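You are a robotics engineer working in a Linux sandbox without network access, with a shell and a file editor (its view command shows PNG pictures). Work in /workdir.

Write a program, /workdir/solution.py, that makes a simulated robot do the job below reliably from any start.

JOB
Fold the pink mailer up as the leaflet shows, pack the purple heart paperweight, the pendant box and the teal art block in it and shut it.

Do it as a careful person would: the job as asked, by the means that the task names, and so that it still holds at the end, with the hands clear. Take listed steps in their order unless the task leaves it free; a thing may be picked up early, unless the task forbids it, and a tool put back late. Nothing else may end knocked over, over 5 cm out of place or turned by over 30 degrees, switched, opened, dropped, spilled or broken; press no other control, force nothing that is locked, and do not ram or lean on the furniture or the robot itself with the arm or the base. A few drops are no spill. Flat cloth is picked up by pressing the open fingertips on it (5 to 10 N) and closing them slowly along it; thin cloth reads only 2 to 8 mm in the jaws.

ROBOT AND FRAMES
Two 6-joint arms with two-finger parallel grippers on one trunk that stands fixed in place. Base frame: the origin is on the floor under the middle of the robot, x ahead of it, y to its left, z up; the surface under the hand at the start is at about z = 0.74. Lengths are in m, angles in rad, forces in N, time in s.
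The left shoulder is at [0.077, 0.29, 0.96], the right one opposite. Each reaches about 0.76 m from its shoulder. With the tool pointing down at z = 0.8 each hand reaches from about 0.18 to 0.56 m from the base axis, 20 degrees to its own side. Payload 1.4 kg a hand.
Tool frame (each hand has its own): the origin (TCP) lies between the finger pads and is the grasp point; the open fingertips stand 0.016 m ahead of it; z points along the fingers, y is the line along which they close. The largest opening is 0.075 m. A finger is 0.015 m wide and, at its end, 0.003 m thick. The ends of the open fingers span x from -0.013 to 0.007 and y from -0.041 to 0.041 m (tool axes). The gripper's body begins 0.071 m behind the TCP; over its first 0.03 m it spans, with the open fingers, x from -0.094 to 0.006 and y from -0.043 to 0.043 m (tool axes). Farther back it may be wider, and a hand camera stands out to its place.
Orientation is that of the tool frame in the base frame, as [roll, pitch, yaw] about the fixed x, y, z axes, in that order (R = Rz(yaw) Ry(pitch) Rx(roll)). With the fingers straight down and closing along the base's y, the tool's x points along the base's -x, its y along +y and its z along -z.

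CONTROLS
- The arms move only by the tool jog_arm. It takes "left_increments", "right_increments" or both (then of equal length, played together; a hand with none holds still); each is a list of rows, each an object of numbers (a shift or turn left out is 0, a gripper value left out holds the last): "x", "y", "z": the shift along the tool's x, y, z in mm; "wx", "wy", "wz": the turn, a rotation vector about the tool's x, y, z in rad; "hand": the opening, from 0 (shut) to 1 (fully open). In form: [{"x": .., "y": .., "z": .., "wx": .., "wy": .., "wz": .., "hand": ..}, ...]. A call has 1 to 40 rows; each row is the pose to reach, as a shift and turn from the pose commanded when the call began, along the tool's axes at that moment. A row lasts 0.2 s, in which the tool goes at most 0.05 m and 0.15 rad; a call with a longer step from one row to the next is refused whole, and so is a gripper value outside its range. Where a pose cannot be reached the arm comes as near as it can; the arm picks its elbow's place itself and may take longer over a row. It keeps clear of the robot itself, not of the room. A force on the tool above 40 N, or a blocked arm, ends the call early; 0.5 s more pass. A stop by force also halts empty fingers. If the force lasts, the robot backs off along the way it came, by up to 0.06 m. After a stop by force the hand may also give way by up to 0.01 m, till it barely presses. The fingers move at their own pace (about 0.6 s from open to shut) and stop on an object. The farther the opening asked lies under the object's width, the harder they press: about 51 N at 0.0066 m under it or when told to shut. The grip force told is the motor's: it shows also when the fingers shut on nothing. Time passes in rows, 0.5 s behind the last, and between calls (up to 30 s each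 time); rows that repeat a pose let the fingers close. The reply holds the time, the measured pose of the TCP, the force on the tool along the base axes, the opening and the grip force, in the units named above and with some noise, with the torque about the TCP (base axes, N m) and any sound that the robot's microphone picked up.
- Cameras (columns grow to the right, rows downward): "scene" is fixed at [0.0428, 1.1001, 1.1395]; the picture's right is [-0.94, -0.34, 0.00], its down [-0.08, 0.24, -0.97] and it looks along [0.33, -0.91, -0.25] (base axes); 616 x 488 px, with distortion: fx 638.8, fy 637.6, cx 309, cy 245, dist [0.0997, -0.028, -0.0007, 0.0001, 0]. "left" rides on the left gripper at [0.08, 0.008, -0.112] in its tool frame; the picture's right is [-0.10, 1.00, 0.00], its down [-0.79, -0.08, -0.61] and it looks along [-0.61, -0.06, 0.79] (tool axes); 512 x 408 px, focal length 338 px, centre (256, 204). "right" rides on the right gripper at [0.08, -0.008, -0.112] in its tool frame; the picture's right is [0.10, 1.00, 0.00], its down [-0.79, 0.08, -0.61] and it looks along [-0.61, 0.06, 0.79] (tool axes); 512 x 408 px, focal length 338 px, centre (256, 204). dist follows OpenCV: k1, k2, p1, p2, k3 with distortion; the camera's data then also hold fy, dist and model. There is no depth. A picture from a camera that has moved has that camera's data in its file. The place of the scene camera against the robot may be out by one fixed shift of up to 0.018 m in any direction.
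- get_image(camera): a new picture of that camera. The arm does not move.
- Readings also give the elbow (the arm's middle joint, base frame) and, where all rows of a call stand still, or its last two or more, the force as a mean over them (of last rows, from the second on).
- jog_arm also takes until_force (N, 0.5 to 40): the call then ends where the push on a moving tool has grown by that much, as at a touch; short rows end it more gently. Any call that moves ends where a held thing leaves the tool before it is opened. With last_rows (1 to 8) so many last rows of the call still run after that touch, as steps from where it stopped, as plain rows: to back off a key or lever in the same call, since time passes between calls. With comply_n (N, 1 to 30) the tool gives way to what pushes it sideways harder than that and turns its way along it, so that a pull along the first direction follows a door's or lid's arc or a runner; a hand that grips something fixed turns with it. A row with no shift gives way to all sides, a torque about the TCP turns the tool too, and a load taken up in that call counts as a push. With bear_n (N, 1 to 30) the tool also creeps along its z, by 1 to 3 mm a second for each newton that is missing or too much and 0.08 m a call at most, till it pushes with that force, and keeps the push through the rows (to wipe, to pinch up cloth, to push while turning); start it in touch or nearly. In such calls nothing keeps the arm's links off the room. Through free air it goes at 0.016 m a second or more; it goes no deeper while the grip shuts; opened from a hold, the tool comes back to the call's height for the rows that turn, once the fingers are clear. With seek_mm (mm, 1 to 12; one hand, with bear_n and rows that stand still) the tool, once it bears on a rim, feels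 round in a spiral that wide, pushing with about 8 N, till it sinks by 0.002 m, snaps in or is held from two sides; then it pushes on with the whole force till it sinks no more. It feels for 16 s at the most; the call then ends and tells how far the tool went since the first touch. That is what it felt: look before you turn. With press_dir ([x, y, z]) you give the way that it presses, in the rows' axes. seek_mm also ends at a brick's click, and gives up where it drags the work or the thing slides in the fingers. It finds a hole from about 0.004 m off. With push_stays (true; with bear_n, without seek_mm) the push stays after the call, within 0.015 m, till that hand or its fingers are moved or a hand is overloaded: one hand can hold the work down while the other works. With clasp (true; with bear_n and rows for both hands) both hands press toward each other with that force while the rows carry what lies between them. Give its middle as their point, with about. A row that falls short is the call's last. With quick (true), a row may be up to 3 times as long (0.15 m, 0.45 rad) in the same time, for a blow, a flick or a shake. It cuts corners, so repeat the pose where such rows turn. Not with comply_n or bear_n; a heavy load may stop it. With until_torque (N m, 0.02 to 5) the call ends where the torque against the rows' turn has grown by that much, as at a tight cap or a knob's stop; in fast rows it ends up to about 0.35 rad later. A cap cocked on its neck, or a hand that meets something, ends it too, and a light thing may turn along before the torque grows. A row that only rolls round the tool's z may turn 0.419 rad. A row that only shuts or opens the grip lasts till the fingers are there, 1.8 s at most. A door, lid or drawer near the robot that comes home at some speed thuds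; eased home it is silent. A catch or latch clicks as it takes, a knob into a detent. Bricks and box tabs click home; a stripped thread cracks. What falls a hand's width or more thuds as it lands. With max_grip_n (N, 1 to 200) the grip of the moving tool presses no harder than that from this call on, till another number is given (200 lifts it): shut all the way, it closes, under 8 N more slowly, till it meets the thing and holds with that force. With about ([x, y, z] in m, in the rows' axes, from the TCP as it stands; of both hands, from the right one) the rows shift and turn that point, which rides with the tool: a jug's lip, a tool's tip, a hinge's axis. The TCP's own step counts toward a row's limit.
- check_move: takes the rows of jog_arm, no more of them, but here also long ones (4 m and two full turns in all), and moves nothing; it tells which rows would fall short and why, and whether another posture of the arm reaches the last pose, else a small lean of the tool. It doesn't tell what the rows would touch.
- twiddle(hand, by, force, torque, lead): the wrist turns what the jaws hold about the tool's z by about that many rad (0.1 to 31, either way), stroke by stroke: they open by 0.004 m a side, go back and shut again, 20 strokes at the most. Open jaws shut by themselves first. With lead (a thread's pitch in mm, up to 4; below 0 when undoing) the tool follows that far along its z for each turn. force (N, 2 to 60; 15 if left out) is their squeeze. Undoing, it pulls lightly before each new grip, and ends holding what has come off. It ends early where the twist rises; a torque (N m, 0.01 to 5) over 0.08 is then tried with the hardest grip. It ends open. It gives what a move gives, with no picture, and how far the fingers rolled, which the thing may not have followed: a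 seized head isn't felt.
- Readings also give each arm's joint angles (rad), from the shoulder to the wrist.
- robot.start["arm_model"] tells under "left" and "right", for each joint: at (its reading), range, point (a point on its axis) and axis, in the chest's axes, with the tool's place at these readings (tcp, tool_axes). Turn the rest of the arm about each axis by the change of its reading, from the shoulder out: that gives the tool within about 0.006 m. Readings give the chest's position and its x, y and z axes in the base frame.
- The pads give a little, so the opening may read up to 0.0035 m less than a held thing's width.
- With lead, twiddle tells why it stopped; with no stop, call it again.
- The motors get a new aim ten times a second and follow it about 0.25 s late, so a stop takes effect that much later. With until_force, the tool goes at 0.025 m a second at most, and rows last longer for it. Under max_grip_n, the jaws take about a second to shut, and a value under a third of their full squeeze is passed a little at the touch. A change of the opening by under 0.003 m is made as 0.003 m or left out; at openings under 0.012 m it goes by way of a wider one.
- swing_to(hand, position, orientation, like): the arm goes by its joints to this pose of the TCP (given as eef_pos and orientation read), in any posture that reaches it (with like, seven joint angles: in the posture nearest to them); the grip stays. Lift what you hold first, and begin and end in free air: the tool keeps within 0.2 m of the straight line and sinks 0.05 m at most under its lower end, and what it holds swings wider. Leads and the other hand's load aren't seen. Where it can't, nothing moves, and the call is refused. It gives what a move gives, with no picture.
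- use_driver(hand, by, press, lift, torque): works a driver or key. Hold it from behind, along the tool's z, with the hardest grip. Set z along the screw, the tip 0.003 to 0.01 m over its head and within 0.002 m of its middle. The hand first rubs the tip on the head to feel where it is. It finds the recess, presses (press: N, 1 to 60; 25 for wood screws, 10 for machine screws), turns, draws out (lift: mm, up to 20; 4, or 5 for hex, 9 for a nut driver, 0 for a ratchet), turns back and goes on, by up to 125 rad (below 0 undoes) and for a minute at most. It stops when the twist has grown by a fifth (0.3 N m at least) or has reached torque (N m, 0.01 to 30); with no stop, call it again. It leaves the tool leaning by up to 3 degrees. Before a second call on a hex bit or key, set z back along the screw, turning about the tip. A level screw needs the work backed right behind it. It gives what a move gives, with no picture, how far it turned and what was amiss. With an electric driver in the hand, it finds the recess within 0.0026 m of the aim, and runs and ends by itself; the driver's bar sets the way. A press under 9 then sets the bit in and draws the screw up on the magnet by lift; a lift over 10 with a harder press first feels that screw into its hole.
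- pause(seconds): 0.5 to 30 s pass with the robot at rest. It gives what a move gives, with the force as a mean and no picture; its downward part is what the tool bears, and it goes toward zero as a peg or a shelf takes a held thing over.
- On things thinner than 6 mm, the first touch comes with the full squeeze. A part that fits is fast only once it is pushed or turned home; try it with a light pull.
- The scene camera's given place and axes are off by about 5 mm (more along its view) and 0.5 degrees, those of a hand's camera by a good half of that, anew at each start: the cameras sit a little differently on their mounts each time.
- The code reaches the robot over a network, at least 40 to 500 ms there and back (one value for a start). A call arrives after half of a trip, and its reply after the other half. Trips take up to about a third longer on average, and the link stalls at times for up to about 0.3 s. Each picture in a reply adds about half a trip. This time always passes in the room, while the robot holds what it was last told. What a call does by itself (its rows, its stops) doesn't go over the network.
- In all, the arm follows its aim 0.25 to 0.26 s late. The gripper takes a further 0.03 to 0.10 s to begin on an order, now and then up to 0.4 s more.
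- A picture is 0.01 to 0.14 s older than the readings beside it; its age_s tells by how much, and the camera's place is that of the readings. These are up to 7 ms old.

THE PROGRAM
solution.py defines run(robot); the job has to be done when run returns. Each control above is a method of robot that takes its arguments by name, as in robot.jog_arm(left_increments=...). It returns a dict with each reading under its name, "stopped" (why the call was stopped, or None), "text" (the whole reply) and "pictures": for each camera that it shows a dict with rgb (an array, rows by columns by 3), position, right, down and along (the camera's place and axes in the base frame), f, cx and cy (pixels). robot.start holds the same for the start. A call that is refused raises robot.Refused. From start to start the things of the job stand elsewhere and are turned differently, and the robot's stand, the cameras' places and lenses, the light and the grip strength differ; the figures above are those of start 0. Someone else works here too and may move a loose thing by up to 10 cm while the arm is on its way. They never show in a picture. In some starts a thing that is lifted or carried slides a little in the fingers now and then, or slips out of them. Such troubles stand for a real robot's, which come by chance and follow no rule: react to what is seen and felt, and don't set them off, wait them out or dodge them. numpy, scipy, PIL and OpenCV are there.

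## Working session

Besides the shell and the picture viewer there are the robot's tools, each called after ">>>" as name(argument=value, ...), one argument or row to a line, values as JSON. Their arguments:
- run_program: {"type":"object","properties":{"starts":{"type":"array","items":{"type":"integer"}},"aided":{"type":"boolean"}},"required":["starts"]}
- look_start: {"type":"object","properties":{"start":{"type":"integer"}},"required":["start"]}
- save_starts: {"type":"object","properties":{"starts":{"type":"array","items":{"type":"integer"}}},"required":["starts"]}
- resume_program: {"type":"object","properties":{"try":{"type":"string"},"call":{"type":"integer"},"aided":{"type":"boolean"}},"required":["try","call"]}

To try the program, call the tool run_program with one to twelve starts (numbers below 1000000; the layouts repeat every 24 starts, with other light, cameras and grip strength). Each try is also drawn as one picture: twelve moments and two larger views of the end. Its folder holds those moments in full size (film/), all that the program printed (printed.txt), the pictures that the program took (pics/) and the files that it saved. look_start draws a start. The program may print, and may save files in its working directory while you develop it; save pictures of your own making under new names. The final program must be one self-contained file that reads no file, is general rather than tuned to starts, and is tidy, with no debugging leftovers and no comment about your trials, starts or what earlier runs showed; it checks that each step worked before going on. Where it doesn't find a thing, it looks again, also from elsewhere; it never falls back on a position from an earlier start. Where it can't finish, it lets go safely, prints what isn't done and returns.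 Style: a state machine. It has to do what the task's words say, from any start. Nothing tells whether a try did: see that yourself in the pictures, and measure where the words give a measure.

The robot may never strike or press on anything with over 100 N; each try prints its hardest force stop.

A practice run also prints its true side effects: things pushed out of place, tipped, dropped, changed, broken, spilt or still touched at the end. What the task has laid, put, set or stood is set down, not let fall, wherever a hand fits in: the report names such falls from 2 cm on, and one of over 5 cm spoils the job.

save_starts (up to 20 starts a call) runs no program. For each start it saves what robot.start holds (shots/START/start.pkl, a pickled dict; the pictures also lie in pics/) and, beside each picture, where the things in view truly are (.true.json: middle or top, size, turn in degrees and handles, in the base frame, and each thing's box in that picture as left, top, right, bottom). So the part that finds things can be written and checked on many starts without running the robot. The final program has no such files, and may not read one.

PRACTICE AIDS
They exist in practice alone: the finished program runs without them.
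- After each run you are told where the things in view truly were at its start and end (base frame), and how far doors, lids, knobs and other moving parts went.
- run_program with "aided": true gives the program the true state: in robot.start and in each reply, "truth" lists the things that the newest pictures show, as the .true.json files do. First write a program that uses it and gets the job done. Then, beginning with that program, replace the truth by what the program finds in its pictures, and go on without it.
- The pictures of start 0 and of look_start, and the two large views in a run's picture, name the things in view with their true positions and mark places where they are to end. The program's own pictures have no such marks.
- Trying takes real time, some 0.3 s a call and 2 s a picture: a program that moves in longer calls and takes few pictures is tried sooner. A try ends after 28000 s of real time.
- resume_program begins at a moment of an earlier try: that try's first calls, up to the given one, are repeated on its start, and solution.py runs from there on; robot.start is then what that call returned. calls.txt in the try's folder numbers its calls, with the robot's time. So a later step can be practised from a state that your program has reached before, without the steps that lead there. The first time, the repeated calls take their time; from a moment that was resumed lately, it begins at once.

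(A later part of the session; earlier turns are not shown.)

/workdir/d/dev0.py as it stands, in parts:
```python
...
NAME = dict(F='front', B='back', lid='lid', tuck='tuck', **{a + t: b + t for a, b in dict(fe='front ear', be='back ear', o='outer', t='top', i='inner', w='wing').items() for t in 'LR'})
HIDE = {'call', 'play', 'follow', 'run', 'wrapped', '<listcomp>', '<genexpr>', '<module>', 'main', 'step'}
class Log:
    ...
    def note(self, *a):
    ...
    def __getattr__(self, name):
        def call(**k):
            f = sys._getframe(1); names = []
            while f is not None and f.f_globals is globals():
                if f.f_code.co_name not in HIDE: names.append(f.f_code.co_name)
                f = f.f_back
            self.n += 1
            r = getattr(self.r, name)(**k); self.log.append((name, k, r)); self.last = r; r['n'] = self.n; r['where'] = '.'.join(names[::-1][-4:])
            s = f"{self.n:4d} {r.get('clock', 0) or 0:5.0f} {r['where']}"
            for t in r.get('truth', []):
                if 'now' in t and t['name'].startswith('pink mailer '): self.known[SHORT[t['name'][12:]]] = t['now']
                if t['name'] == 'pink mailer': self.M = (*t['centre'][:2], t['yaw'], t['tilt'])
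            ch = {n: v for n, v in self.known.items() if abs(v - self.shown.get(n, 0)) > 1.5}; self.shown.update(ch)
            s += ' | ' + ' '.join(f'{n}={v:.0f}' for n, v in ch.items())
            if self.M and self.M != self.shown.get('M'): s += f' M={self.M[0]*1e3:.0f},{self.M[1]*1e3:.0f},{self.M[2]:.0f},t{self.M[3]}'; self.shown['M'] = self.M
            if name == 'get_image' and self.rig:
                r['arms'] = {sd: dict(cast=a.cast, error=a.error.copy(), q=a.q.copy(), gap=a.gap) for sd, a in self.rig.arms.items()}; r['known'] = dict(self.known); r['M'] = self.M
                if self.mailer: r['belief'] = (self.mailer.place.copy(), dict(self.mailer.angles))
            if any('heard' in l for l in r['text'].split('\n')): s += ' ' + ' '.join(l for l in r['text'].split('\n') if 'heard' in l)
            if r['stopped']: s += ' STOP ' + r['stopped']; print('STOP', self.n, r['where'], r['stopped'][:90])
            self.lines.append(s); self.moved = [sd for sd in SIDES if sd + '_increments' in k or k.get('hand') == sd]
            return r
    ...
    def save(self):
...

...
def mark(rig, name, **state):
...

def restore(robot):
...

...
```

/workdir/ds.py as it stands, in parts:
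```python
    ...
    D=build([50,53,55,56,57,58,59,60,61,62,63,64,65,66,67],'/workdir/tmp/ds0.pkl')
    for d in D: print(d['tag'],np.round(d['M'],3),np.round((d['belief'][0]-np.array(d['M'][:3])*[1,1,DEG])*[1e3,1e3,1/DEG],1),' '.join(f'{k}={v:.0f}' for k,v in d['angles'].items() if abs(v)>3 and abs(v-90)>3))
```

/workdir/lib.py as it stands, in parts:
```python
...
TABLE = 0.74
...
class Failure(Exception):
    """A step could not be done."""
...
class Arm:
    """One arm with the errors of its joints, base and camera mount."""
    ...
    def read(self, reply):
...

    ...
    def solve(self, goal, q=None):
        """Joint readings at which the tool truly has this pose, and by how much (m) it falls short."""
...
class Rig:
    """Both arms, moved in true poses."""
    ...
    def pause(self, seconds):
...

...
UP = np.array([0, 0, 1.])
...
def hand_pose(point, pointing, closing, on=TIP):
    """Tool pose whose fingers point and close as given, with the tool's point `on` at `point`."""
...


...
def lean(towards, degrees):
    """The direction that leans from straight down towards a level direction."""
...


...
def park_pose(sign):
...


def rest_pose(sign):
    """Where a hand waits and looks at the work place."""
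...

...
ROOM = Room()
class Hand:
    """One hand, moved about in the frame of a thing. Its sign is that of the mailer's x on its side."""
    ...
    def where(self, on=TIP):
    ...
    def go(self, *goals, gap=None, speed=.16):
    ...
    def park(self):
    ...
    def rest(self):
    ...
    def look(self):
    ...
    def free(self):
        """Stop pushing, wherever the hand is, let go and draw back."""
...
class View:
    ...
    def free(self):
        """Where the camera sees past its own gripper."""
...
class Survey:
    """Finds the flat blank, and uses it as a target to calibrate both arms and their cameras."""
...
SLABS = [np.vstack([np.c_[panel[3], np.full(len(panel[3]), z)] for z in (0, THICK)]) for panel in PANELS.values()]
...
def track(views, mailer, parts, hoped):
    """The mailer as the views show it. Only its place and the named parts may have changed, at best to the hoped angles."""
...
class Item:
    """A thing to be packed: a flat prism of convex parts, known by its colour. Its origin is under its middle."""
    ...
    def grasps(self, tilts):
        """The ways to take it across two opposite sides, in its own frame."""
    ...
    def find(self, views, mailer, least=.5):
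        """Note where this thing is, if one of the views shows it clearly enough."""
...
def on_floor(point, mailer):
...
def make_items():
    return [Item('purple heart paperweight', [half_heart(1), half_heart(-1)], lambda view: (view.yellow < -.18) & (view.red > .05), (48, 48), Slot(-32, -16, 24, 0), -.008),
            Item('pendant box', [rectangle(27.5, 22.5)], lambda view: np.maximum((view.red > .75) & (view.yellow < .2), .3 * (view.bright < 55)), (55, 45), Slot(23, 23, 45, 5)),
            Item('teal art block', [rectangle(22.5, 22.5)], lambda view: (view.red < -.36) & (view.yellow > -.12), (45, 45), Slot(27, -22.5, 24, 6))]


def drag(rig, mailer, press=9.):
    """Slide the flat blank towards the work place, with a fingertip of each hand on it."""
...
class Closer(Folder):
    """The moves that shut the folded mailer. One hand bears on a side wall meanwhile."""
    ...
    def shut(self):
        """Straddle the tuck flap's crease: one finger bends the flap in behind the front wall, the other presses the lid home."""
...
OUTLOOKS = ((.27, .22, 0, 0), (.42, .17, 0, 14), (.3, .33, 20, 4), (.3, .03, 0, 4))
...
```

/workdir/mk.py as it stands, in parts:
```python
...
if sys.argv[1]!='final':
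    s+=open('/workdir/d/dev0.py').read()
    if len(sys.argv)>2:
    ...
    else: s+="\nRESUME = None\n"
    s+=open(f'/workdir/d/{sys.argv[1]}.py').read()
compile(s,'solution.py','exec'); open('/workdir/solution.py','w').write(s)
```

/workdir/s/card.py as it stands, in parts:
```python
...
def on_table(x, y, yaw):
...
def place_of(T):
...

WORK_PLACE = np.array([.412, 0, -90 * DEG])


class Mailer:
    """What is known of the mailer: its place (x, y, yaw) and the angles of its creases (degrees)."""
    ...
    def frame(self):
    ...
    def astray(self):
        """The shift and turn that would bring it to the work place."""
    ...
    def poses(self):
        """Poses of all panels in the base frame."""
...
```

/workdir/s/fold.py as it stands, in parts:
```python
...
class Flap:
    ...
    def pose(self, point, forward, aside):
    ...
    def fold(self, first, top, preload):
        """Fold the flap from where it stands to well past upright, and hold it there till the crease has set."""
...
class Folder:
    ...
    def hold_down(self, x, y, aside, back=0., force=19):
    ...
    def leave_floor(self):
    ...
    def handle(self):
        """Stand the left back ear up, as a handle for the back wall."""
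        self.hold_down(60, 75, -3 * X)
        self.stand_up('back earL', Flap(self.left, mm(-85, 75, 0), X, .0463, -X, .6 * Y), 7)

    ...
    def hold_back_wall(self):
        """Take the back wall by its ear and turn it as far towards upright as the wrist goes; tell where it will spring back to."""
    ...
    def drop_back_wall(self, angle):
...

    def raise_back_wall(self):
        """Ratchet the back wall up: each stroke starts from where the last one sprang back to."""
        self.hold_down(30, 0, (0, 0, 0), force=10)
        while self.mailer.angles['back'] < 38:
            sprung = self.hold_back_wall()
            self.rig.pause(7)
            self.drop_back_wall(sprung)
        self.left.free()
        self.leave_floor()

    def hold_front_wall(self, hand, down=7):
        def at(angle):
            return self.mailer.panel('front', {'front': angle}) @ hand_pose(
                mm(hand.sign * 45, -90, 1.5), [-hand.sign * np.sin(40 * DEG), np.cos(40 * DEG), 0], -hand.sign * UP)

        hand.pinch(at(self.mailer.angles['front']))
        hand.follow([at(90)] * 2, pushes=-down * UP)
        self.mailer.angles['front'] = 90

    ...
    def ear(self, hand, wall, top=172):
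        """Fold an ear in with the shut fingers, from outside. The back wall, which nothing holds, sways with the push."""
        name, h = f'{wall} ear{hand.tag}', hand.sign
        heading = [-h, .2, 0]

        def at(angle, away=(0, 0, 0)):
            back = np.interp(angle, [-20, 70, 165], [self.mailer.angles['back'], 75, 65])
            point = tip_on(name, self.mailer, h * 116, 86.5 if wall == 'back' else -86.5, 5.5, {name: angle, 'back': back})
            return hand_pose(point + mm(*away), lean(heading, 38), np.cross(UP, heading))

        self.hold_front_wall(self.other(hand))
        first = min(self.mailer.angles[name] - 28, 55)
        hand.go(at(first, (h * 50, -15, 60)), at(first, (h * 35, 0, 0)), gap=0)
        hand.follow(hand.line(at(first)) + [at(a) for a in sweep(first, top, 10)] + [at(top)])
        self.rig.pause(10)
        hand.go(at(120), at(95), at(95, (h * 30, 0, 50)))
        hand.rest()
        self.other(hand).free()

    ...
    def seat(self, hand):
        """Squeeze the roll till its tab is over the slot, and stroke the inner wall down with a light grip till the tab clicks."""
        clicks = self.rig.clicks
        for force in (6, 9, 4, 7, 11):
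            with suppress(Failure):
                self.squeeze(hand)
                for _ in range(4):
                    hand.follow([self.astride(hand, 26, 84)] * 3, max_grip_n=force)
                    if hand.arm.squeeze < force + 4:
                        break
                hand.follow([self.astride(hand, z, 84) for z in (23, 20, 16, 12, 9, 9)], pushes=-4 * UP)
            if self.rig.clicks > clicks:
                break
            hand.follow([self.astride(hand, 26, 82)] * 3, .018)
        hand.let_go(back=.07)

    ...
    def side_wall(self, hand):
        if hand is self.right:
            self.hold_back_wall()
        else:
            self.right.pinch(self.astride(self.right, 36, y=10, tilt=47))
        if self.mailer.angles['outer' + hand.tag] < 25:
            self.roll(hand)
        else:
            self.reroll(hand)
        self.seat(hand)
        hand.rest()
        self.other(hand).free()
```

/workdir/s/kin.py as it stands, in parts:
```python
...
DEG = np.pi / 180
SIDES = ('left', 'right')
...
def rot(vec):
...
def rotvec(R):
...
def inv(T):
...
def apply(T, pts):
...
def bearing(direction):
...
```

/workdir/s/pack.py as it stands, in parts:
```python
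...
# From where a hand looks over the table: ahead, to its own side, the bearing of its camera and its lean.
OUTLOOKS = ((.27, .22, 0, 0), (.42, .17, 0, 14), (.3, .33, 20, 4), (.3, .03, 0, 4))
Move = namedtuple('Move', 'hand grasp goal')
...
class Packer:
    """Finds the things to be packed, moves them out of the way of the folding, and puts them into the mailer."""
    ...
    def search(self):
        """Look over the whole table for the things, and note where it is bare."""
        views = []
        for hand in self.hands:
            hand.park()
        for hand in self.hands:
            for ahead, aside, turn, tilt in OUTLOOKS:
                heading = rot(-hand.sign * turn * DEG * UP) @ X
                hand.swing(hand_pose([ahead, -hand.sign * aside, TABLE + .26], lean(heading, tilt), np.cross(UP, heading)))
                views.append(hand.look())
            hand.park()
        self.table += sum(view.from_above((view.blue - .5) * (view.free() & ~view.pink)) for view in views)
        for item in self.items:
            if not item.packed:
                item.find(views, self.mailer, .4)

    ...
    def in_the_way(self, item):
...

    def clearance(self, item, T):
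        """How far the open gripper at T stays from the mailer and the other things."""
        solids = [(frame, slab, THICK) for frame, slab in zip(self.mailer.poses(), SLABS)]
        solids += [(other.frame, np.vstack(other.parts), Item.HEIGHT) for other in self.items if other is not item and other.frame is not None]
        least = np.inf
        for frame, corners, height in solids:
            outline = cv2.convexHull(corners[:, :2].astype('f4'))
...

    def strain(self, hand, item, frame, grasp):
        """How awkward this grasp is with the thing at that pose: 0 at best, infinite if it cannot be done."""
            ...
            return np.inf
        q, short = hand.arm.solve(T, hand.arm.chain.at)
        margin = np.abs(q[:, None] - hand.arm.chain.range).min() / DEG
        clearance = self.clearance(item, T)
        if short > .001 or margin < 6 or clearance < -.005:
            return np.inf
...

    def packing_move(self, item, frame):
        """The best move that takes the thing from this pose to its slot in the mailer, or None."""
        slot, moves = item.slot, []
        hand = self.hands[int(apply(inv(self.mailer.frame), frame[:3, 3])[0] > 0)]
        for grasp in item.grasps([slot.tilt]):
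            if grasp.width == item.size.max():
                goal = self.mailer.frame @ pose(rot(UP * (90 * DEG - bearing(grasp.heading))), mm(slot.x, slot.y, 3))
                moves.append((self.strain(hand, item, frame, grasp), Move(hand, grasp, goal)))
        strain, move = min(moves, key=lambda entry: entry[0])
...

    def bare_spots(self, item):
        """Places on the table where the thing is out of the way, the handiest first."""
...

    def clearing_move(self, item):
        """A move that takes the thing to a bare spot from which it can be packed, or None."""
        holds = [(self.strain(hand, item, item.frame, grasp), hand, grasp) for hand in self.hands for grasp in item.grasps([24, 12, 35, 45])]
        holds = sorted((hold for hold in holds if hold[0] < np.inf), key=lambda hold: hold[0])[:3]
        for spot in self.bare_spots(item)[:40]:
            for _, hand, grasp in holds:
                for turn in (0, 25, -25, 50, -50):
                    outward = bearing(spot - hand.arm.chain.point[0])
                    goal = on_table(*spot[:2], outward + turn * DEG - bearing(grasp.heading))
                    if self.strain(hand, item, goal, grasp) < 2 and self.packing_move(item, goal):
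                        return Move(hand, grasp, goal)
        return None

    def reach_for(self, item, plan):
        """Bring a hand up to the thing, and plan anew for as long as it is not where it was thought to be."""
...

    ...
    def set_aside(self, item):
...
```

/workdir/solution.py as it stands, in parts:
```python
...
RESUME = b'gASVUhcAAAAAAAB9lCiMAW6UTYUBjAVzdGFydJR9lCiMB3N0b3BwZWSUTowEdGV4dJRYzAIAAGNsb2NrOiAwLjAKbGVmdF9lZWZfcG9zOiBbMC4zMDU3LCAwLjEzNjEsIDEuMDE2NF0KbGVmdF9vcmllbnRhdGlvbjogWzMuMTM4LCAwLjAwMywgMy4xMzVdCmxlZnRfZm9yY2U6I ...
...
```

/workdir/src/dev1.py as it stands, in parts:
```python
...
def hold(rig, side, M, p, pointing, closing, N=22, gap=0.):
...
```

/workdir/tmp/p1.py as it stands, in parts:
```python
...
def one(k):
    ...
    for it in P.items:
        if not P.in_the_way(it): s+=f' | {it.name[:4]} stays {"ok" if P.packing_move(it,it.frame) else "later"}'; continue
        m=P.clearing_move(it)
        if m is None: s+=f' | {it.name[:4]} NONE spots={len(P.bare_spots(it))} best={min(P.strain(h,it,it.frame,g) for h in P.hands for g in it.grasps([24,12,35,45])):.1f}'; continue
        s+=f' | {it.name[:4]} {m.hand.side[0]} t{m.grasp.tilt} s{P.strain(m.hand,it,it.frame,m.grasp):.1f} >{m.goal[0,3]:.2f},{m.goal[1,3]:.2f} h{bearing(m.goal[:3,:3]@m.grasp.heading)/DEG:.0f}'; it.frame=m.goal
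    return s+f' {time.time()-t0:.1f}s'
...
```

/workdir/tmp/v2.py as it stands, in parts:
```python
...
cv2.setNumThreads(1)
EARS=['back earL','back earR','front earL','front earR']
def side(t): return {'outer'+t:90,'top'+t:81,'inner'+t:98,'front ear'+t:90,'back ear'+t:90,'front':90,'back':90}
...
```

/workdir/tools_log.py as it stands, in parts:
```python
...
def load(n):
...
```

```bash
cd /workdir && ./py - <<'E'
p='/workdir/s/pack.py'; s=open(p).read()
s=s.replace('''    def clearance(self, item, T):''','''    def clearance(self, item, T, mailer):''').replace("zip(self.mailer.poses(), SLABS)]","zip(mailer.poses(), SLABS)]")
s=s.replace('''    def strain(self, hand, item, frame, grasp):''','''    def strain(self, hand, item, frame, grasp, mailer):''')
s=s.replace('''        q, short = hand.arm.solve(T, hand.arm.chain.at)
        margin''','''        if np.linalg.norm(camera - hand.arm.chain.point[0]) > .56:
            return np.inf
        q, short = hand.arm.solve(T, hand.arm.chain.at)
        margin''').replace("self.clearance(item, T)\n","self.clearance(item, T, mailer)\n")
s=s.replace('''        slot, moves = item.slot, []
        hand = self.hands[int(apply(inv(self.mailer.frame), frame[:3, 3])[0] > 0)]
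''','''        slot, moves, hand = item.slot, [], self.hands[int(frame[1, 3] < 0)]
        box = self.mailer if self.mailer.angles['outerL'] > 70 else Mailer(WORK_PLACE, OPEN_BOX)
''').replace("goal = self.mailer.frame @ pose(rot(UP * (90","goal = box.frame @ pose(rot(UP * (90").replace("self.strain(hand, item, frame, grasp), Move","self.strain(hand, item, frame, grasp, box), Move")
a=s.index("    def clearing_move("); b=s.index("    def reach_for(")
s=s[:a]+'''    def clearing_move(self, item):
        """A move that takes the thing to a bare spot, if possible to one from which it can be packed, or None."""
        holds = [(self.strain(hand, item, item.frame, grasp, self.mailer), hand, grasp) for hand in self.hands for grasp in item.grasps([24, 12, 35, 45])]
        holds = sorted((hold for hold in holds if hold[0] < np.inf), key=lambda hold: hold[0])[:3]
        second_best = None
        for spot, (_, hand, grasp), turn in product(self.bare_spots(item)[:60], holds, (0, 25, -25, 50, -50)):
            goal = on_table(*spot[:2], bearing(spot - hand.arm.chain.point[0]) + turn * DEG - bearing(grasp.heading))
            if self.strain(hand, item, goal, grasp, self.mailer) < 2:
                if self.packing_move(item, goal):
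                    return Move(hand, grasp, goal)
                second_best = second_best or Move(hand, grasp, goal)
        return second_best

'''+s[b:]
open(p,'w').write(s)
p='/workdir/s/kin.py'; s=open(p).read()
s=s.replace("suppress\n","suppress\nfrom itertools import product\n",1); open(p,'w').write(s)
p='/workdir/s/card.py'; s=open(p).read()
s=s.replace('''WORK_PLACE = np.array([.412, 0, -90 * DEG])
''','''def rolled(tag):
    """Angles of the creases about a side wall that is rolled over the ears."""
    return {'outer' + tag: 90, 'top' + tag: 81, 'inner' + tag: 98, 'front ear' + tag: 90, 'back ear' + tag: 90, 'front': 90, 'back': 90}


OPEN_BOX = rolled('L') | rolled('R')
WORK_PLACE = np.array([.412, 0, -90 * DEG])
'''); open(p,'w').write(s)
p='/workdir/s/fold.py'; s=open(p).read()
a=s.index("    def raise_back_wall("); b=s.index("    def hold_front_wall(")
s=s[:a]+'''    def ratchet(self):
        """Work the back wall up in strokes: each starts from where the last one sprang back to."""
        while self.mailer.angles['back'] < 38:
            sprung = self.hold_back_wall()
            self.rig.pause(7)
            self.drop_back_wall(sprung)

    def raise_back_wall(self):
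        self.hold_down(30, 0, (0, 0, 0), force=10)
        self.ratchet()
        self.left.free()
        self.leave_floor()

'''+s[b:]
s=s.replace('''        if hand is self.right:
            self.hold_back_wall()''','''        if hand is self.right:
            self.ratchet()
            self.hold_back_wall()''')
open(p,'w').write(s)
p='/workdir/tmp/p1.py'; s=open(p).read()
s=s.replace("it.frame,g)","it.frame,g,P.mailer)").replace("it.frame,m.grasp)","it.frame,m.grasp,P.mailer)").replace('''if not P.in_the_way(it): s+=f' | {it.name[:4]} stays {"ok" if P.packing_move(it,it.frame) else "later"}'; continue''','''if not P.in_the_way(it) and P.packing_move(it,it.frame): s+=f' | {it.name[:4]} stays'; continue''').replace("/DEG:.0f}'; it.frame","/DEG:.0f}'+('' if P.packing_move(it,m.goal) else ' LATER'); it.frame")
open(p,'w').write(s)
E
cat > s/job.py <<'E'


# What a state does, how to tell that it is done, which parts of the mailer it may bend and to which angles it should bring them.
State = namedtuple('State', 'name act done parts hoped tries', defaults=(None, (), {}, 4))
EARS = ('back earL', 'back earR', 'front earL', 'front earR')


class Job:
    """The state machine. After each state both cameras inspect the work, and what they show decides the next state."""

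    def __init__(self, robot):
        self.rig, self.mailer, self.items = Rig(robot), Mailer(WORK_PLACE), make_items()
        self.folder, self.packer = Closer(self.rig, self.mailer), Packer(self.rig, self.mailer, self.items)
        self.tries, self.clicked, self.calibrated = Counter(), set(), False
        self.plan = self.make_plan()

    def make_plan(self):
        """The steps of the leaflet that are still to do, in their order."""
        folder, left, right = self.folder, self.folder.left, self.folder.right

        def past(crease, angle):
            return lambda: self.mailer.angles[crease] > angle

        def ear(hand, wall):
            name = f'{wall} ear{hand.tag}'
            return State(f'fold the {hand.side} {wall} ear in', lambda: folder.ear(hand, wall), past(name, 72), ('back', 'front') + EARS, {name: 90})

        def side_wall(hand, parts):
            return State(f'roll the {hand.side} side wall over', lambda: self.lock_side(hand), lambda: self.is_locked(hand.tag), parts, rolled(hand.tag))

        def pack(item):
            return State(f'pack the {item.name}', lambda: self.packer.pack(item), lambda: item.packed)

        def wing(hand):
            name = 'wing' + hand.tag
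            return State(f'fold the {hand.side} wing in', lambda: folder.wing(hand), past(name, 83), ('lid', 'wingR', 'wingL'), {name: 99})

        return [State('stand the front wall up', folder.front_wall, past('front', 74), ('front',), {'front': 84}),
                State('fold the left back ear in', folder.handle, past('back earL', 74), ('back earL', 'back', 'front'), {'back earL': 100}),
                State('stand the back wall up', folder.raise_back_wall, past('back', 32), ('tipped', 'back earL', 'front'), {'back': 42}),
                ear(right, 'back'), ear(right, 'front'), ear(left, 'front'),
                side_wall(right, ('back', 'sideR', 'front') + EARS), side_wall(left, ('sideL', 'front earL', 'back earL')),
                *map(pack, self.items), wing(right), wing(left),
                State('fold the tuck flap', folder.crease_tuck, past('tuck', 45), ('lid', 'wingR', 'wingL'), {'tuck': 65}),
                State('shut the lid', folder.shut, past('lid', 84), ('lid',), {'lid': 90, 'tuck': 90})]

    def calibrate(self):
        self.mailer.place = Survey(self.rig).run()
        self.calibrated = True

    def lock_side(self, hand):
        clicks = self.rig.clicks
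        try:
            self.folder.side_wall(hand)
        finally:
            if self.rig.clicks > clicks:
                self.clicked.add(hand.tag)

    def is_locked(self, tag):
        angles = self.mailer.angles
        return tag in self.clicked and angles['outer' + tag] > 78 and angles['top' + tag] + angles['inner' + tag] > 155

    def next_state(self):
        """Whatever has to be put right first, else the next step of the plan; None when all is done."""
        while self.plan and self.plan[0].done():
            self.plan.pop(0)
        if not self.plan:
            return None
        if not self.calibrated:
            return State('find the mailer', self.calibrate, tries=3)
        loose = [item for item in self.items if not item.packed]
        if not self.packer.table.any() or any(item.frame is None for item in loose):
            return State('find the things to pack', self.packer.search, tries=8)
        for item in loose * ('L' not in self.clicked):
            name = f'move the {item.name} out of the way'
            if self.packer.in_the_way(item) or not self.tries[name] and not self.packer.packing_move(item, item.frame):
                return State(name, lambda: self.packer.set_aside(item), tries=5)
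        shift, turn = np.linalg.norm(self.mailer.astray[:2]), abs(self.mailer.astray[2])
        if self.mailer.angles['front'] < 30 and (shift > .014 or turn > 5 * DEG):
            return State('slide the blank to the work place', lambda: drag(self.rig, self.mailer), tries=8)
        if self.mailer.angles['front'] > 60 and (shift > .025 or turn > 9 * DEG) and self.mailer.angles['lid'] < 40:
            return State('slide the mailer back to the work place', self.folder.carry_home, None, self.plan[0].parts, tries=6)
        return self.plan[0]

    def withdraw(self):
        """Let go of whatever the hands hold, and take them clear of the work."""
        for hand in (self.folder.right, self.folder.left):
            with suppress(Failure):
                hand.free()
                x, y, _ = hand.where()
                if abs(x) > .25 or y > .12:
                    hand.go(shift(.07 * UP) @ hand.goal)
                    hand.park()

    def inspect(self, state):
        """Look at the work from both sides, and note where the mailer, its flaps and the things are."""
        hands = self.folder.right, self.folder.left
        for hand in hands:
            hand.rest()
        views = [hand.look() for hand in hands]
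        vars(self.mailer).update(vars(track(views, self.mailer, state.parts, state.hoped)))
        for item in self.items:
            if not item.packed:
                item.packed = item.find(views, self.mailer, .55) and 'L' in self.clicked and on_floor(item.frame[:3, 3], self.mailer)

    def step(self, state):
        self.tries[state.name] += 1
        try:
            state.act()
        except Failure as failure:
            print(f'Trying to {state.name}: {failure}')
            self.withdraw()
        if self.calibrated:
            self.inspect(state)

    def run(self):
        try:
            while state := self.next_state():
                if self.tries[state.name] >= state.tries:
                    raise Failure(f'could not {state.name}')
                self.step(state)
            print('The mailer is folded, packed and shut.')
        except Failure as failure:
            self.withdraw()
            print(f'Stopped: {failure}. Not done:', '; '.join(state.name for state in self.plan))


def run(robot):
    Job(robot).run()
E
cat > d/j1.py <<'E'

import zlib, time, traceback
exec(open('/dev/null').read())
STOP = '@STOP@'
FILM = False
def snapshot(J):
    return dict(place=J.mailer.place, angles=J.mailer.angles, tipped=J.mailer.tipped, items=[(i.frame, i.packed) for i in J.items], table=zlib.compress((J.packer.table > 0).tobytes()),
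                tries=dict(J.tries), clicked=J.clicked, calibrated=J.calibrated, left=len(J.plan))
def load_job(J, st):
    J.mailer.place = np.array(st['place']); J.mailer.angles |= st['angles']; J.mailer.tipped = st.get('tipped', 0)
    if 'items' not in st:
        J.calibrated = True; J.clicked = {'L', 'R'}; return
    for i, (f, p) in zip(J.items, st['items']): i.frame, i.packed = f, p
    J.packer.table = np.frombuffer(zlib.decompress(st['table']), bool).reshape(J.packer.table.shape).astype('f4')
    J.tries = Counter(st['tries']); J.clicked = st['clicked']; J.calibrated = st['calibrated']; J.plan = J.plan[-st['left']:]
class Done(Exception): pass
def short(n):
    for a, b in (('the ', ''), ('purple heart paperweight', 'heart'), (' art block', ''), (' box', ''), (' out of way', ''), (' to work place', ''), (' wall', ''), ('fold ', ''), ('stand ', ''), (' up', ''), (' in', ''), (' over', '')): n = n.replace(a, b)
    return n.replace(' ', '_')
_run = Survey.run
def _srun(self):
    try: return _run(self)
    finally: self.rig.robot.note('survey', len(self.sightings), np.round(getattr(self, 'misfits', []), 0), [np.round(self.rig[s].error / Arm.SPREAD, 1) for s in SIDES])
Survey.run = _srun
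_ih = Item.in_hand
def _in_hand(self, view, grasp):
    H = _ih(self, view, grasp); D = H @ grasp.pose; LOGS[0].note('in hand', np.round((apply(H, [0, 0, .008]) - apply(inv(grasp.pose), [0, 0, .008])) * 1e3, 1), np.round(rotvec(D[:3, :3]) / DEG)); return H
Item.in_hand = _in_hand
LOGS = []
def run(robot):
    if RESUME: rig, st = restore(robot); L = rig.robot
    else: L = Log(robot)
    LOGS.append(L); J = Job(L)
    if RESUME: J.rig.arms.update(rig.arms); J.rig.clicks = rig.clicks; J.folder.__init__(J.rig, J.mailer); J.packer.__init__(J.rig, J.mailer, J.items); J.plan = J.make_plan(); load_job(J, st)
    L.rig = J.rig; L.mailer = J.mailer; seq = []
    if FILM: L.film = lambda sides, w: ['scene'] if not w.endswith('.rest.go') else []
    def step(state):
        name = short(state.name); tag = name + str(J.tries[state.name] + 1)
        mark(J.rig, tag, **snapshot(J))
        if STOP and re.search(STOP, tag): raise Done
        seq.append(name); t0 = time.process_time(); Job.step(J, state); m = J.mailer
        L.note('BELIEF', np.round(m.place / [.001, .001, DEG]), ' '.join(f'{k}={v:.0f}' for k, v in m.angles.items() if abs(v) > 3 and abs(v - 90) > 3), f'tip={m.tipped:.0f}',
               [None if i.frame is None else np.round(place_of(i.frame) / [.001, .001, DEG]).astype(int).tolist() + ['P'] * i.packed for i in J.items], f'cpu {time.process_time() - t0:.0f}')
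    J.step = step
    try: J.run()
    except Done: pass
    except Exception: print(traceback.format_exc()[-900:])
    finally:
        mark(J.rig, 'end', **snapshot(J)); L.lines.append('SEQ ' + ' '.join(seq)); L.save()
import re
E
sed -i "/^exec(open/d" d/j1.py
./py - <<'E'
p='/workdir/mk.py'; s=open(p).read()
s=s.replace("    s+=open(f'/workdir/d/{sys.argv[1]}.py').read()","    s+=open(f'/workdir/d/{sys.argv[1]}.py').read().replace('@STOP@',os.environ.get('STOP','')).replace('FILM = False','FILM = '+os.environ.get('FILM','False'))")
open(p,'w').write(s)
p='/workdir/d/dev0.py'; s=open(p).read()
s=s.replace("HIDE = {","HIDE = {'<lambda>', 'go', '_srun', ").replace("if t['name'] == 'pink mailer':","if t['name'][:4] in ('purp', 'pend', 'teal'):\n                    v = (*np.round(np.array(t['centre']) * 1e3).astype(int).tolist(), t['yaw'], t['tilt']); o = self.shown.get(t['name'][:4])\n                    if o is None or np.abs(np.subtract(v, o)).max() > 1: s += f\" {t['name'][:4]}={v}\"; self.shown[t['name'][:4]] = v\n                if t['name'] == 'pink mailer':")
open(p,'w').write(s)
E
./py mk.py lib; time ./py tmp/p1.py
```

```text
 0 | purp l t24 s0.0 >0.52,0.25 h-6 | pend l t45 s0.5 >0.62,0.19 h14 | teal stays 0.2s
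 1 | purp l t24 s0.0 >0.53,0.25 h-6 | pend l t24 s0.0 >0.62,0.19 h14 | teal r t24 s0.0 >0.43,-0.36 h-10 0.4s
 2 | purp l t24 s0.0 >0.52,0.25 h-6 | pend l t24 s0.0 >0.62,0.19 h14 | teal r t24 s0.0 >0.43,-0.36 h-10 0.4s
 3 | purp l t24 s0.9 >0.58,0.24 h-7 | pend l t35 s0.3 >0.67,0.24 h-6 | teal r t24 s0.0 >0.43,-0.36 h-10 0.5s
 4 | purp l t24 s0.0 >0.53,0.22 h-10 | pend stays | teal r t24 s0.5 >0.43,-0.36 h-10 0.2s
 5 | purp l t24 s0.5 >0.52,0.25 h-6 | pend l t24 s0.0 >0.62,0.19 h14 | teal r t24 s0.0 >0.43,-0.36 h-10 0.2s
 6 | purp stays | pend l t24 s0.0 >0.62,0.21 h15 | teal stays 0.1s
 7 | purp l t24 s0.0 >0.61,0.24 h-7 | pend stays | teal r t24 s0.2 >0.43,-0.36 h-10 0.3s
 8 | purp l t24 s0.0 >0.53,0.24 h-8 | pend l t45 s0.6 >0.62,0.19 h14 | teal stays 0.2s
 9 | purp l t24 s0.0 >0.52,0.25 h-6 | pend stays | teal r t24 s0.0 >0.43,-0.36 h-10 0.3s
10 | purp l t24 s0.0 >0.65,0.19 h-11 | pend l t24 s0.0 >0.56,0.24 h18 | teal stays 0.6s
11 | purp l t24 s0.0 >0.61,0.24 h-7 | pend l t35 s0.3 >0.67,0.16 h-13 | teal r t24 s0.0 >0.43,-0.36 h-10 0.4s
12 | purp l t24 s0.7 >0.53,0.22 h-10 | pend l t24 s0.0 >0.62,0.19 h14 | teal stays 0.2s
13 | purp l t24 s0.0 >0.53,0.21 h-11 | pend stays | teal stays 0.1s
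14 | purp l t24 s0.0 >0.55,0.25 h-6 | pend l t45 s0.8 >0.64,0.22 h-8 | teal stays 0.2s
15 | purp stays | pend l t35 s0.3 >0.68,0.24 h-6 | teal stays 0.4s
16 | purp stays | pend l t35 s0.3 >0.62,0.19 h-11 | teal stays 0.2s
17 | purp l t24 s0.0 >0.59,0.24 h-7 | pend l t35 s0.3 >0.68,0.24 h-6 LATER | teal r t24 s0.0 >0.43,-0.36 h-10 3.3s
18 | purp l t24 s0.0 >0.52,0.25 h-6 | pend stays | teal r t24 s0.0 >0.43,-0.36 h-10 0.2s
19 | purp stays | pend l t24 s0.0 >0.62,0.19 h-11 | teal stays 0.1s
20 | purp l t45 s0.5 >0.61,0.21 h-10 | pend l t24 s0.0 >0.53,0.25 h19 | teal stays 5.2s
21 | purp l t24 s0.1 >0.53,0.24 h-8 | pend l t24 s0.0 >0.62,0.19 h14 | teal stays 0.2s
22 | purp stays | pend l t24 s0.0 >0.62,0.24 h18 | teal r t24 s0.0 >0.43,-0.36 h-10 0.2s
23 | purp l t24 s0.0 >0.53,0.22 h-10 | pend l t24 s0.0 >0.62,0.19 h14 | teal stays 0.4s
real	0m9.628s
user	0m16.603s
sys	0m0.252s
```

```bash
cd /workdir
STOP=front1 ./py mk.py j1
```

```text
(no output)
```

>>> run_program(
  starts=[1],
  aided=true,
)

```text
start 1: the program ran to its end; ended at 268 s after 234 calls; force stops 0; side effects: none; picture: runs/069_start1/film.png
truly, at the start (base frame, m): pink mailer middle [0.47, -0.022, 0.741], turned -97.0 degrees; purple heart paperweight middle [0.373, 0.234, 0.748], turned 162.0 degrees; pink mailer inside top [0.474, -0.023, 0.743], turned -97.0 degrees; pendant box middle [0.624, 0.162, 0.748], turned 97.0 degrees; teal art block middle [0.36, -0.284, 0.748], turned 119.0 degrees; pink mailer right front ear middle [0.378, -0.119, 0.741], turned to -0.0 degrees (shut 90.0, open 0.0); pink mailer left front ear middle [0.405, 0.094, 0.741], turned to -0.0 degrees (shut 90.0, open 0.0); pink mailer front wall middle [0.39, -0.012, 0.741],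 turned to 0.0 degrees (shut 90.0, open 0.0); pink mailer right outer wall middle [0.455, -0.139, 0.741], turned to -0.0 degrees (shut 90.0, open 0.0); pink mailer right wall top middle [0.451, -0.171, 0.741], turned to -0.0 degrees (shut 90.0, open 0.0); pink mailer right inner wall middle [0.447, -0.202, 0.741], turned to -0.0 degrees (shut 90.0, open 0.0); pink mailer left outer wall middle [0.484, 0.094, 0.741], turned to -0.0 degrees (shut 90.0, open 0.0); pink mailer left wall top middle [0.488, 0.126, 0.741], turned to -0.0 degrees (shut 90.0, open 0.0); pink mailer left inner wall middle [0.492, 0.158, 0.741], turned to -0.0 degrees (shut 90.0, open 0.0); pink mailer right back ear middle [0.535, -0.139, 0.741], turned to 0.0 degrees (shut 90.0, open 0.0); pink mailer back wall middle [0.55, -0.032, 0.741], turned to -0.0 degrees (shut 90.0, open 0.0)
truly, at the end (base frame, m): pink mailer middle [0.47, -0.022, 0.741], turned -97.0 degrees; purple heart paperweight middle [0.373, 0.234, 0.748], turned 162.0 degrees; pink mailer inside top [0.474, -0.023, 0.743], turned -97.0 degrees; pendant box middle [0.624, 0.162, 0.748], turned 97.0 degrees; teal art block middle [0.36, -0.284, 0.748], turned 119.0 degrees; pink mailer right front ear middle [0.378, -0.119, 0.741], turned to -0.0 degrees (shut 90.0, open 0.0); pink mailer left front ear middle [0.405, 0.094, 0.741], turned to -0.0 degrees (shut 90.0, open 0.0); pink mailer right wall top middle [0.451, -0.171, 0.741], turned to -0.0 degrees (shut 90.0, open 0.0); pink mailer right inner wall middle [0.447, -0.202, 0.741], turned to -0.0 degrees (shut 90.0, open 0.0); pink mailer right outer wall middle [0.455, -0.139, 0.741], turned to -0.0 degrees (shut 90.0, open 0.0); pink mailer left inner wall middle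 [0.492, 0.158, 0.741], turned to -0.0 degrees (shut 90.0, open 0.0); pink mailer left wall top middle [0.488, 0.126, 0.741], turned to -0.0 degrees (shut 90.0, open 0.0); pink mailer left outer wall middle [0.484, 0.094, 0.741], turned to -0.0 degrees (shut 90.0, open 0.0); pink mailer front wall middle [0.39, -0.012, 0.741], turned to 0.0 degrees (shut 90.0, open 0.0); pink mailer right back ear middle [0.535, -0.139, 0.741], turned to 0.0 degrees (shut 90.0, open 0.0); pink mailer left back ear middle [0.562, 0.074, 0.741], turned to 0.0 degrees (shut 90.0, open 0.0)
truly, parts that move: pink mailer right front ear turns from 90 (shut) to 0 (open) degrees: -0 at the start, -0 to -0 on the way, -0 at the end; pink mailer left front ear turns from 90 (shut) to 0 (open) degrees: -0 at the start, -0 to -0 on the way, -0 at the end; pink mailer front wall turns from 90 (shut) to 0 (open) degrees: 0 at the start, 0 to 0 on the way, 0 at the end; pink mailer right outer wall turns from 90 (shut) to 0 (open) degrees: -0 at the start, -0 to -0 on the way, -0 at the end; pink mailer right wall top turns from 90 (shut) to 0 (open) degrees: -0 at the start, -0 to -0 on the way, -0 at the end; pink mailer right inner wall turns from 90 (shut) to 0 (open) degrees: -0 at the start, -0 to -0 on the way, -0 at the end; pink mailer left outer wall turns from 90 (shut) to 0 (open) degrees: -0 at the start, -0 to -0 on the way, -0 at the end; pink mailer left wall top turns from 90 (shut) to 0 (open) degrees: -0 at the start, -0 to -0 on the way, -0 at the end
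Trying to find the things to pack: the right hand cannot reach [ 0.302 -0.03   1.016]
Trying to find the things to pack: the right hand cannot reach [ 0.302 -0.03   1.016]
Trying to find the things to pack: the right hand cannot reach [ 0.302 -0.03   1.016]
Trying to find the things to pack: the right hand cannot reach [ 0.302 -0.03   1.016]
Trying to find the things to pack: the right hand cannot reach [ 0.302 -0.03   1.016]
Trying to find the things to pack: the right hand cannot reach [ 0.302 -0.03   1.016]
Trying to find the things to pack: the right hand cannot reach [ 0.302 -0.03   1.016]
Trying to find the things to pack: the right hand cannot reach [ 0.302 -0.03   1.016]
Stopped: could not find the things to pack. Not done: stand the front wall up; fold the left back ear in; stand the back wall up; fold the right back ear in; fold the right front ear in; fold the left front ear in; roll the right side wall over; roll the left side wall over; pack the purple heart paperweight; pack the pendant box; pack the teal art block; fold the right wing in; fold the left wing in; fold the tuck flap; shut the lid
```

```bash
cd /workdir; grep -A3 '# survey' runs/069*/trace.txt | cut -c1-330; grep BELIEF runs/069*/trace.txt | head -3; cat > tmp/p2.py <<'E'
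from lib import *
import pickle
for k in (0,1,5,14):
    class R: pass
    R.start=pickle.load(open(f'/workdir/shots/{k}/start.pkl','rb')); rig=Rig(R)
    for side in SIDES:
        h=Hand(rig,side,ROOM); s=f'{k} {side} at{np.round(h.arm.chain.at/DEG)}'
        if k==0:
          for ahead, aside, turn, tilt in OUTLOOKS:
            heading = rot(-h.sign * turn * DEG * UP) @ X
            q,sh=h.arm.solve(hand_pose([ahead, -h.sign * aside, TABLE + .26], lean(heading, tilt), np.cross(UP, heading)),h.arm.chain.at); s+=f'\n   {np.round(q/DEG)} {sh:.3f}'
          for T in (rest_pose(h.sign),park_pose(h.sign)):
            q,sh=h.arm.solve(T,h.arm.chain.at); s+=f'\n   {np.round(q/DEG)} {sh:.3f}'
        print(s)
E
./py tmp/p2.py
```

```text
      # survey 20 [3. 3. 3. 6. 5. 7. 1. 3. 3. 3. 3. 6. 2. 2. 8. 3. 3. 3. 3. 2.] [array([ 0.4, -0.4, -0.1,  0.5,  0.9, -1. ,  0.8, -0.6, -0.2,  0.6, -0.1,  0. , -0.3, -0.2, -0.4,  0.3, -0.5,  0.7]), array([ 0.6, -0.1,  0.2, -0.6,  0.3,  0.9, -0.6, -1.1,  0.4, -0.6,  0.1,  0.4, -0.4,  0.2, -0. ,  0.6,  0.7, -1.6])]
  45    50 inspect.rest |  |r [ 160 -110  214] d[ 0  1 -1] g75.1/0 F2
  46    51 inspect.rest |  |l [-169 -150  216] d[-1  0  1] g75.1/0 F2
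  47     0 inspect.look | 
      # BELIEF [472. -20. -97.]  tip=0 [None, [625, 165, 2], None] cpu 7
      # BELIEF [472. -18. -97.]  tip=0 [None, [626, 164, 4], None] cpu 1
      # BELIEF [472. -19. -97.]  tip=0 [None, [626, 165, 4], None] cpu 1
0 left at[30. 14. 80. 85. 90. 29.]
   [17. -0. 96. 84. 90. 17.] 0.000
   [20. 22. 68. 76. 95. 19.] 0.000
   [-9. -0. 95. 80. 91. 11.] 0.000
   [45. 26. 63. 88. 93. 44.] 0.000
   [ 27.   9.  96.  66.  86. -24.] 0.000
   [-14.  -5. 109.  76.  90. -14.] 0.000
0 right at[28. 10. 88. 82. 90. 28.]
   [17. -0. 96. 84. 90. 17.] 0.000
   [20. 22. 68. 76. 95. 19.] 0.000
   [-9. -0. 95. 80. 91. 11.] 0.000
   [45. 26. 63. 88. 93. 44.] 0.000
   [ 27.   9.  95.  66.  86. -24.] 0.000
   [-14.  -5. 109.  76.  90. -14.] 0.000
1 left at[31. 16. 93. 71. 90. 31.]
1 right at[31. 16. 92. 71. 90. 31.]
5 left at[19. 18. 90. 72. 90. 19.]
5 right at[32. 17. 91. 71. 90. 32.]
14 left at[32. 17. 91. 72. 90. 31.]
14 right at[22. 22. 85. 73. 90. 21.]
```

```bash
cd /workdir && sed -i 's/(.3, .03, 0, 4))/(.27, .05, 0, 0))/; s/TABLE + .26\], lean(heading, tilt), np.cross(UP, heading)))/TABLE + .24], lean(heading, tilt), np.cross(UP, heading)), .03)/' s/pack.py && STOP=left_back_ear1 ./py mk.py j1
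```

```text
(no output)
```

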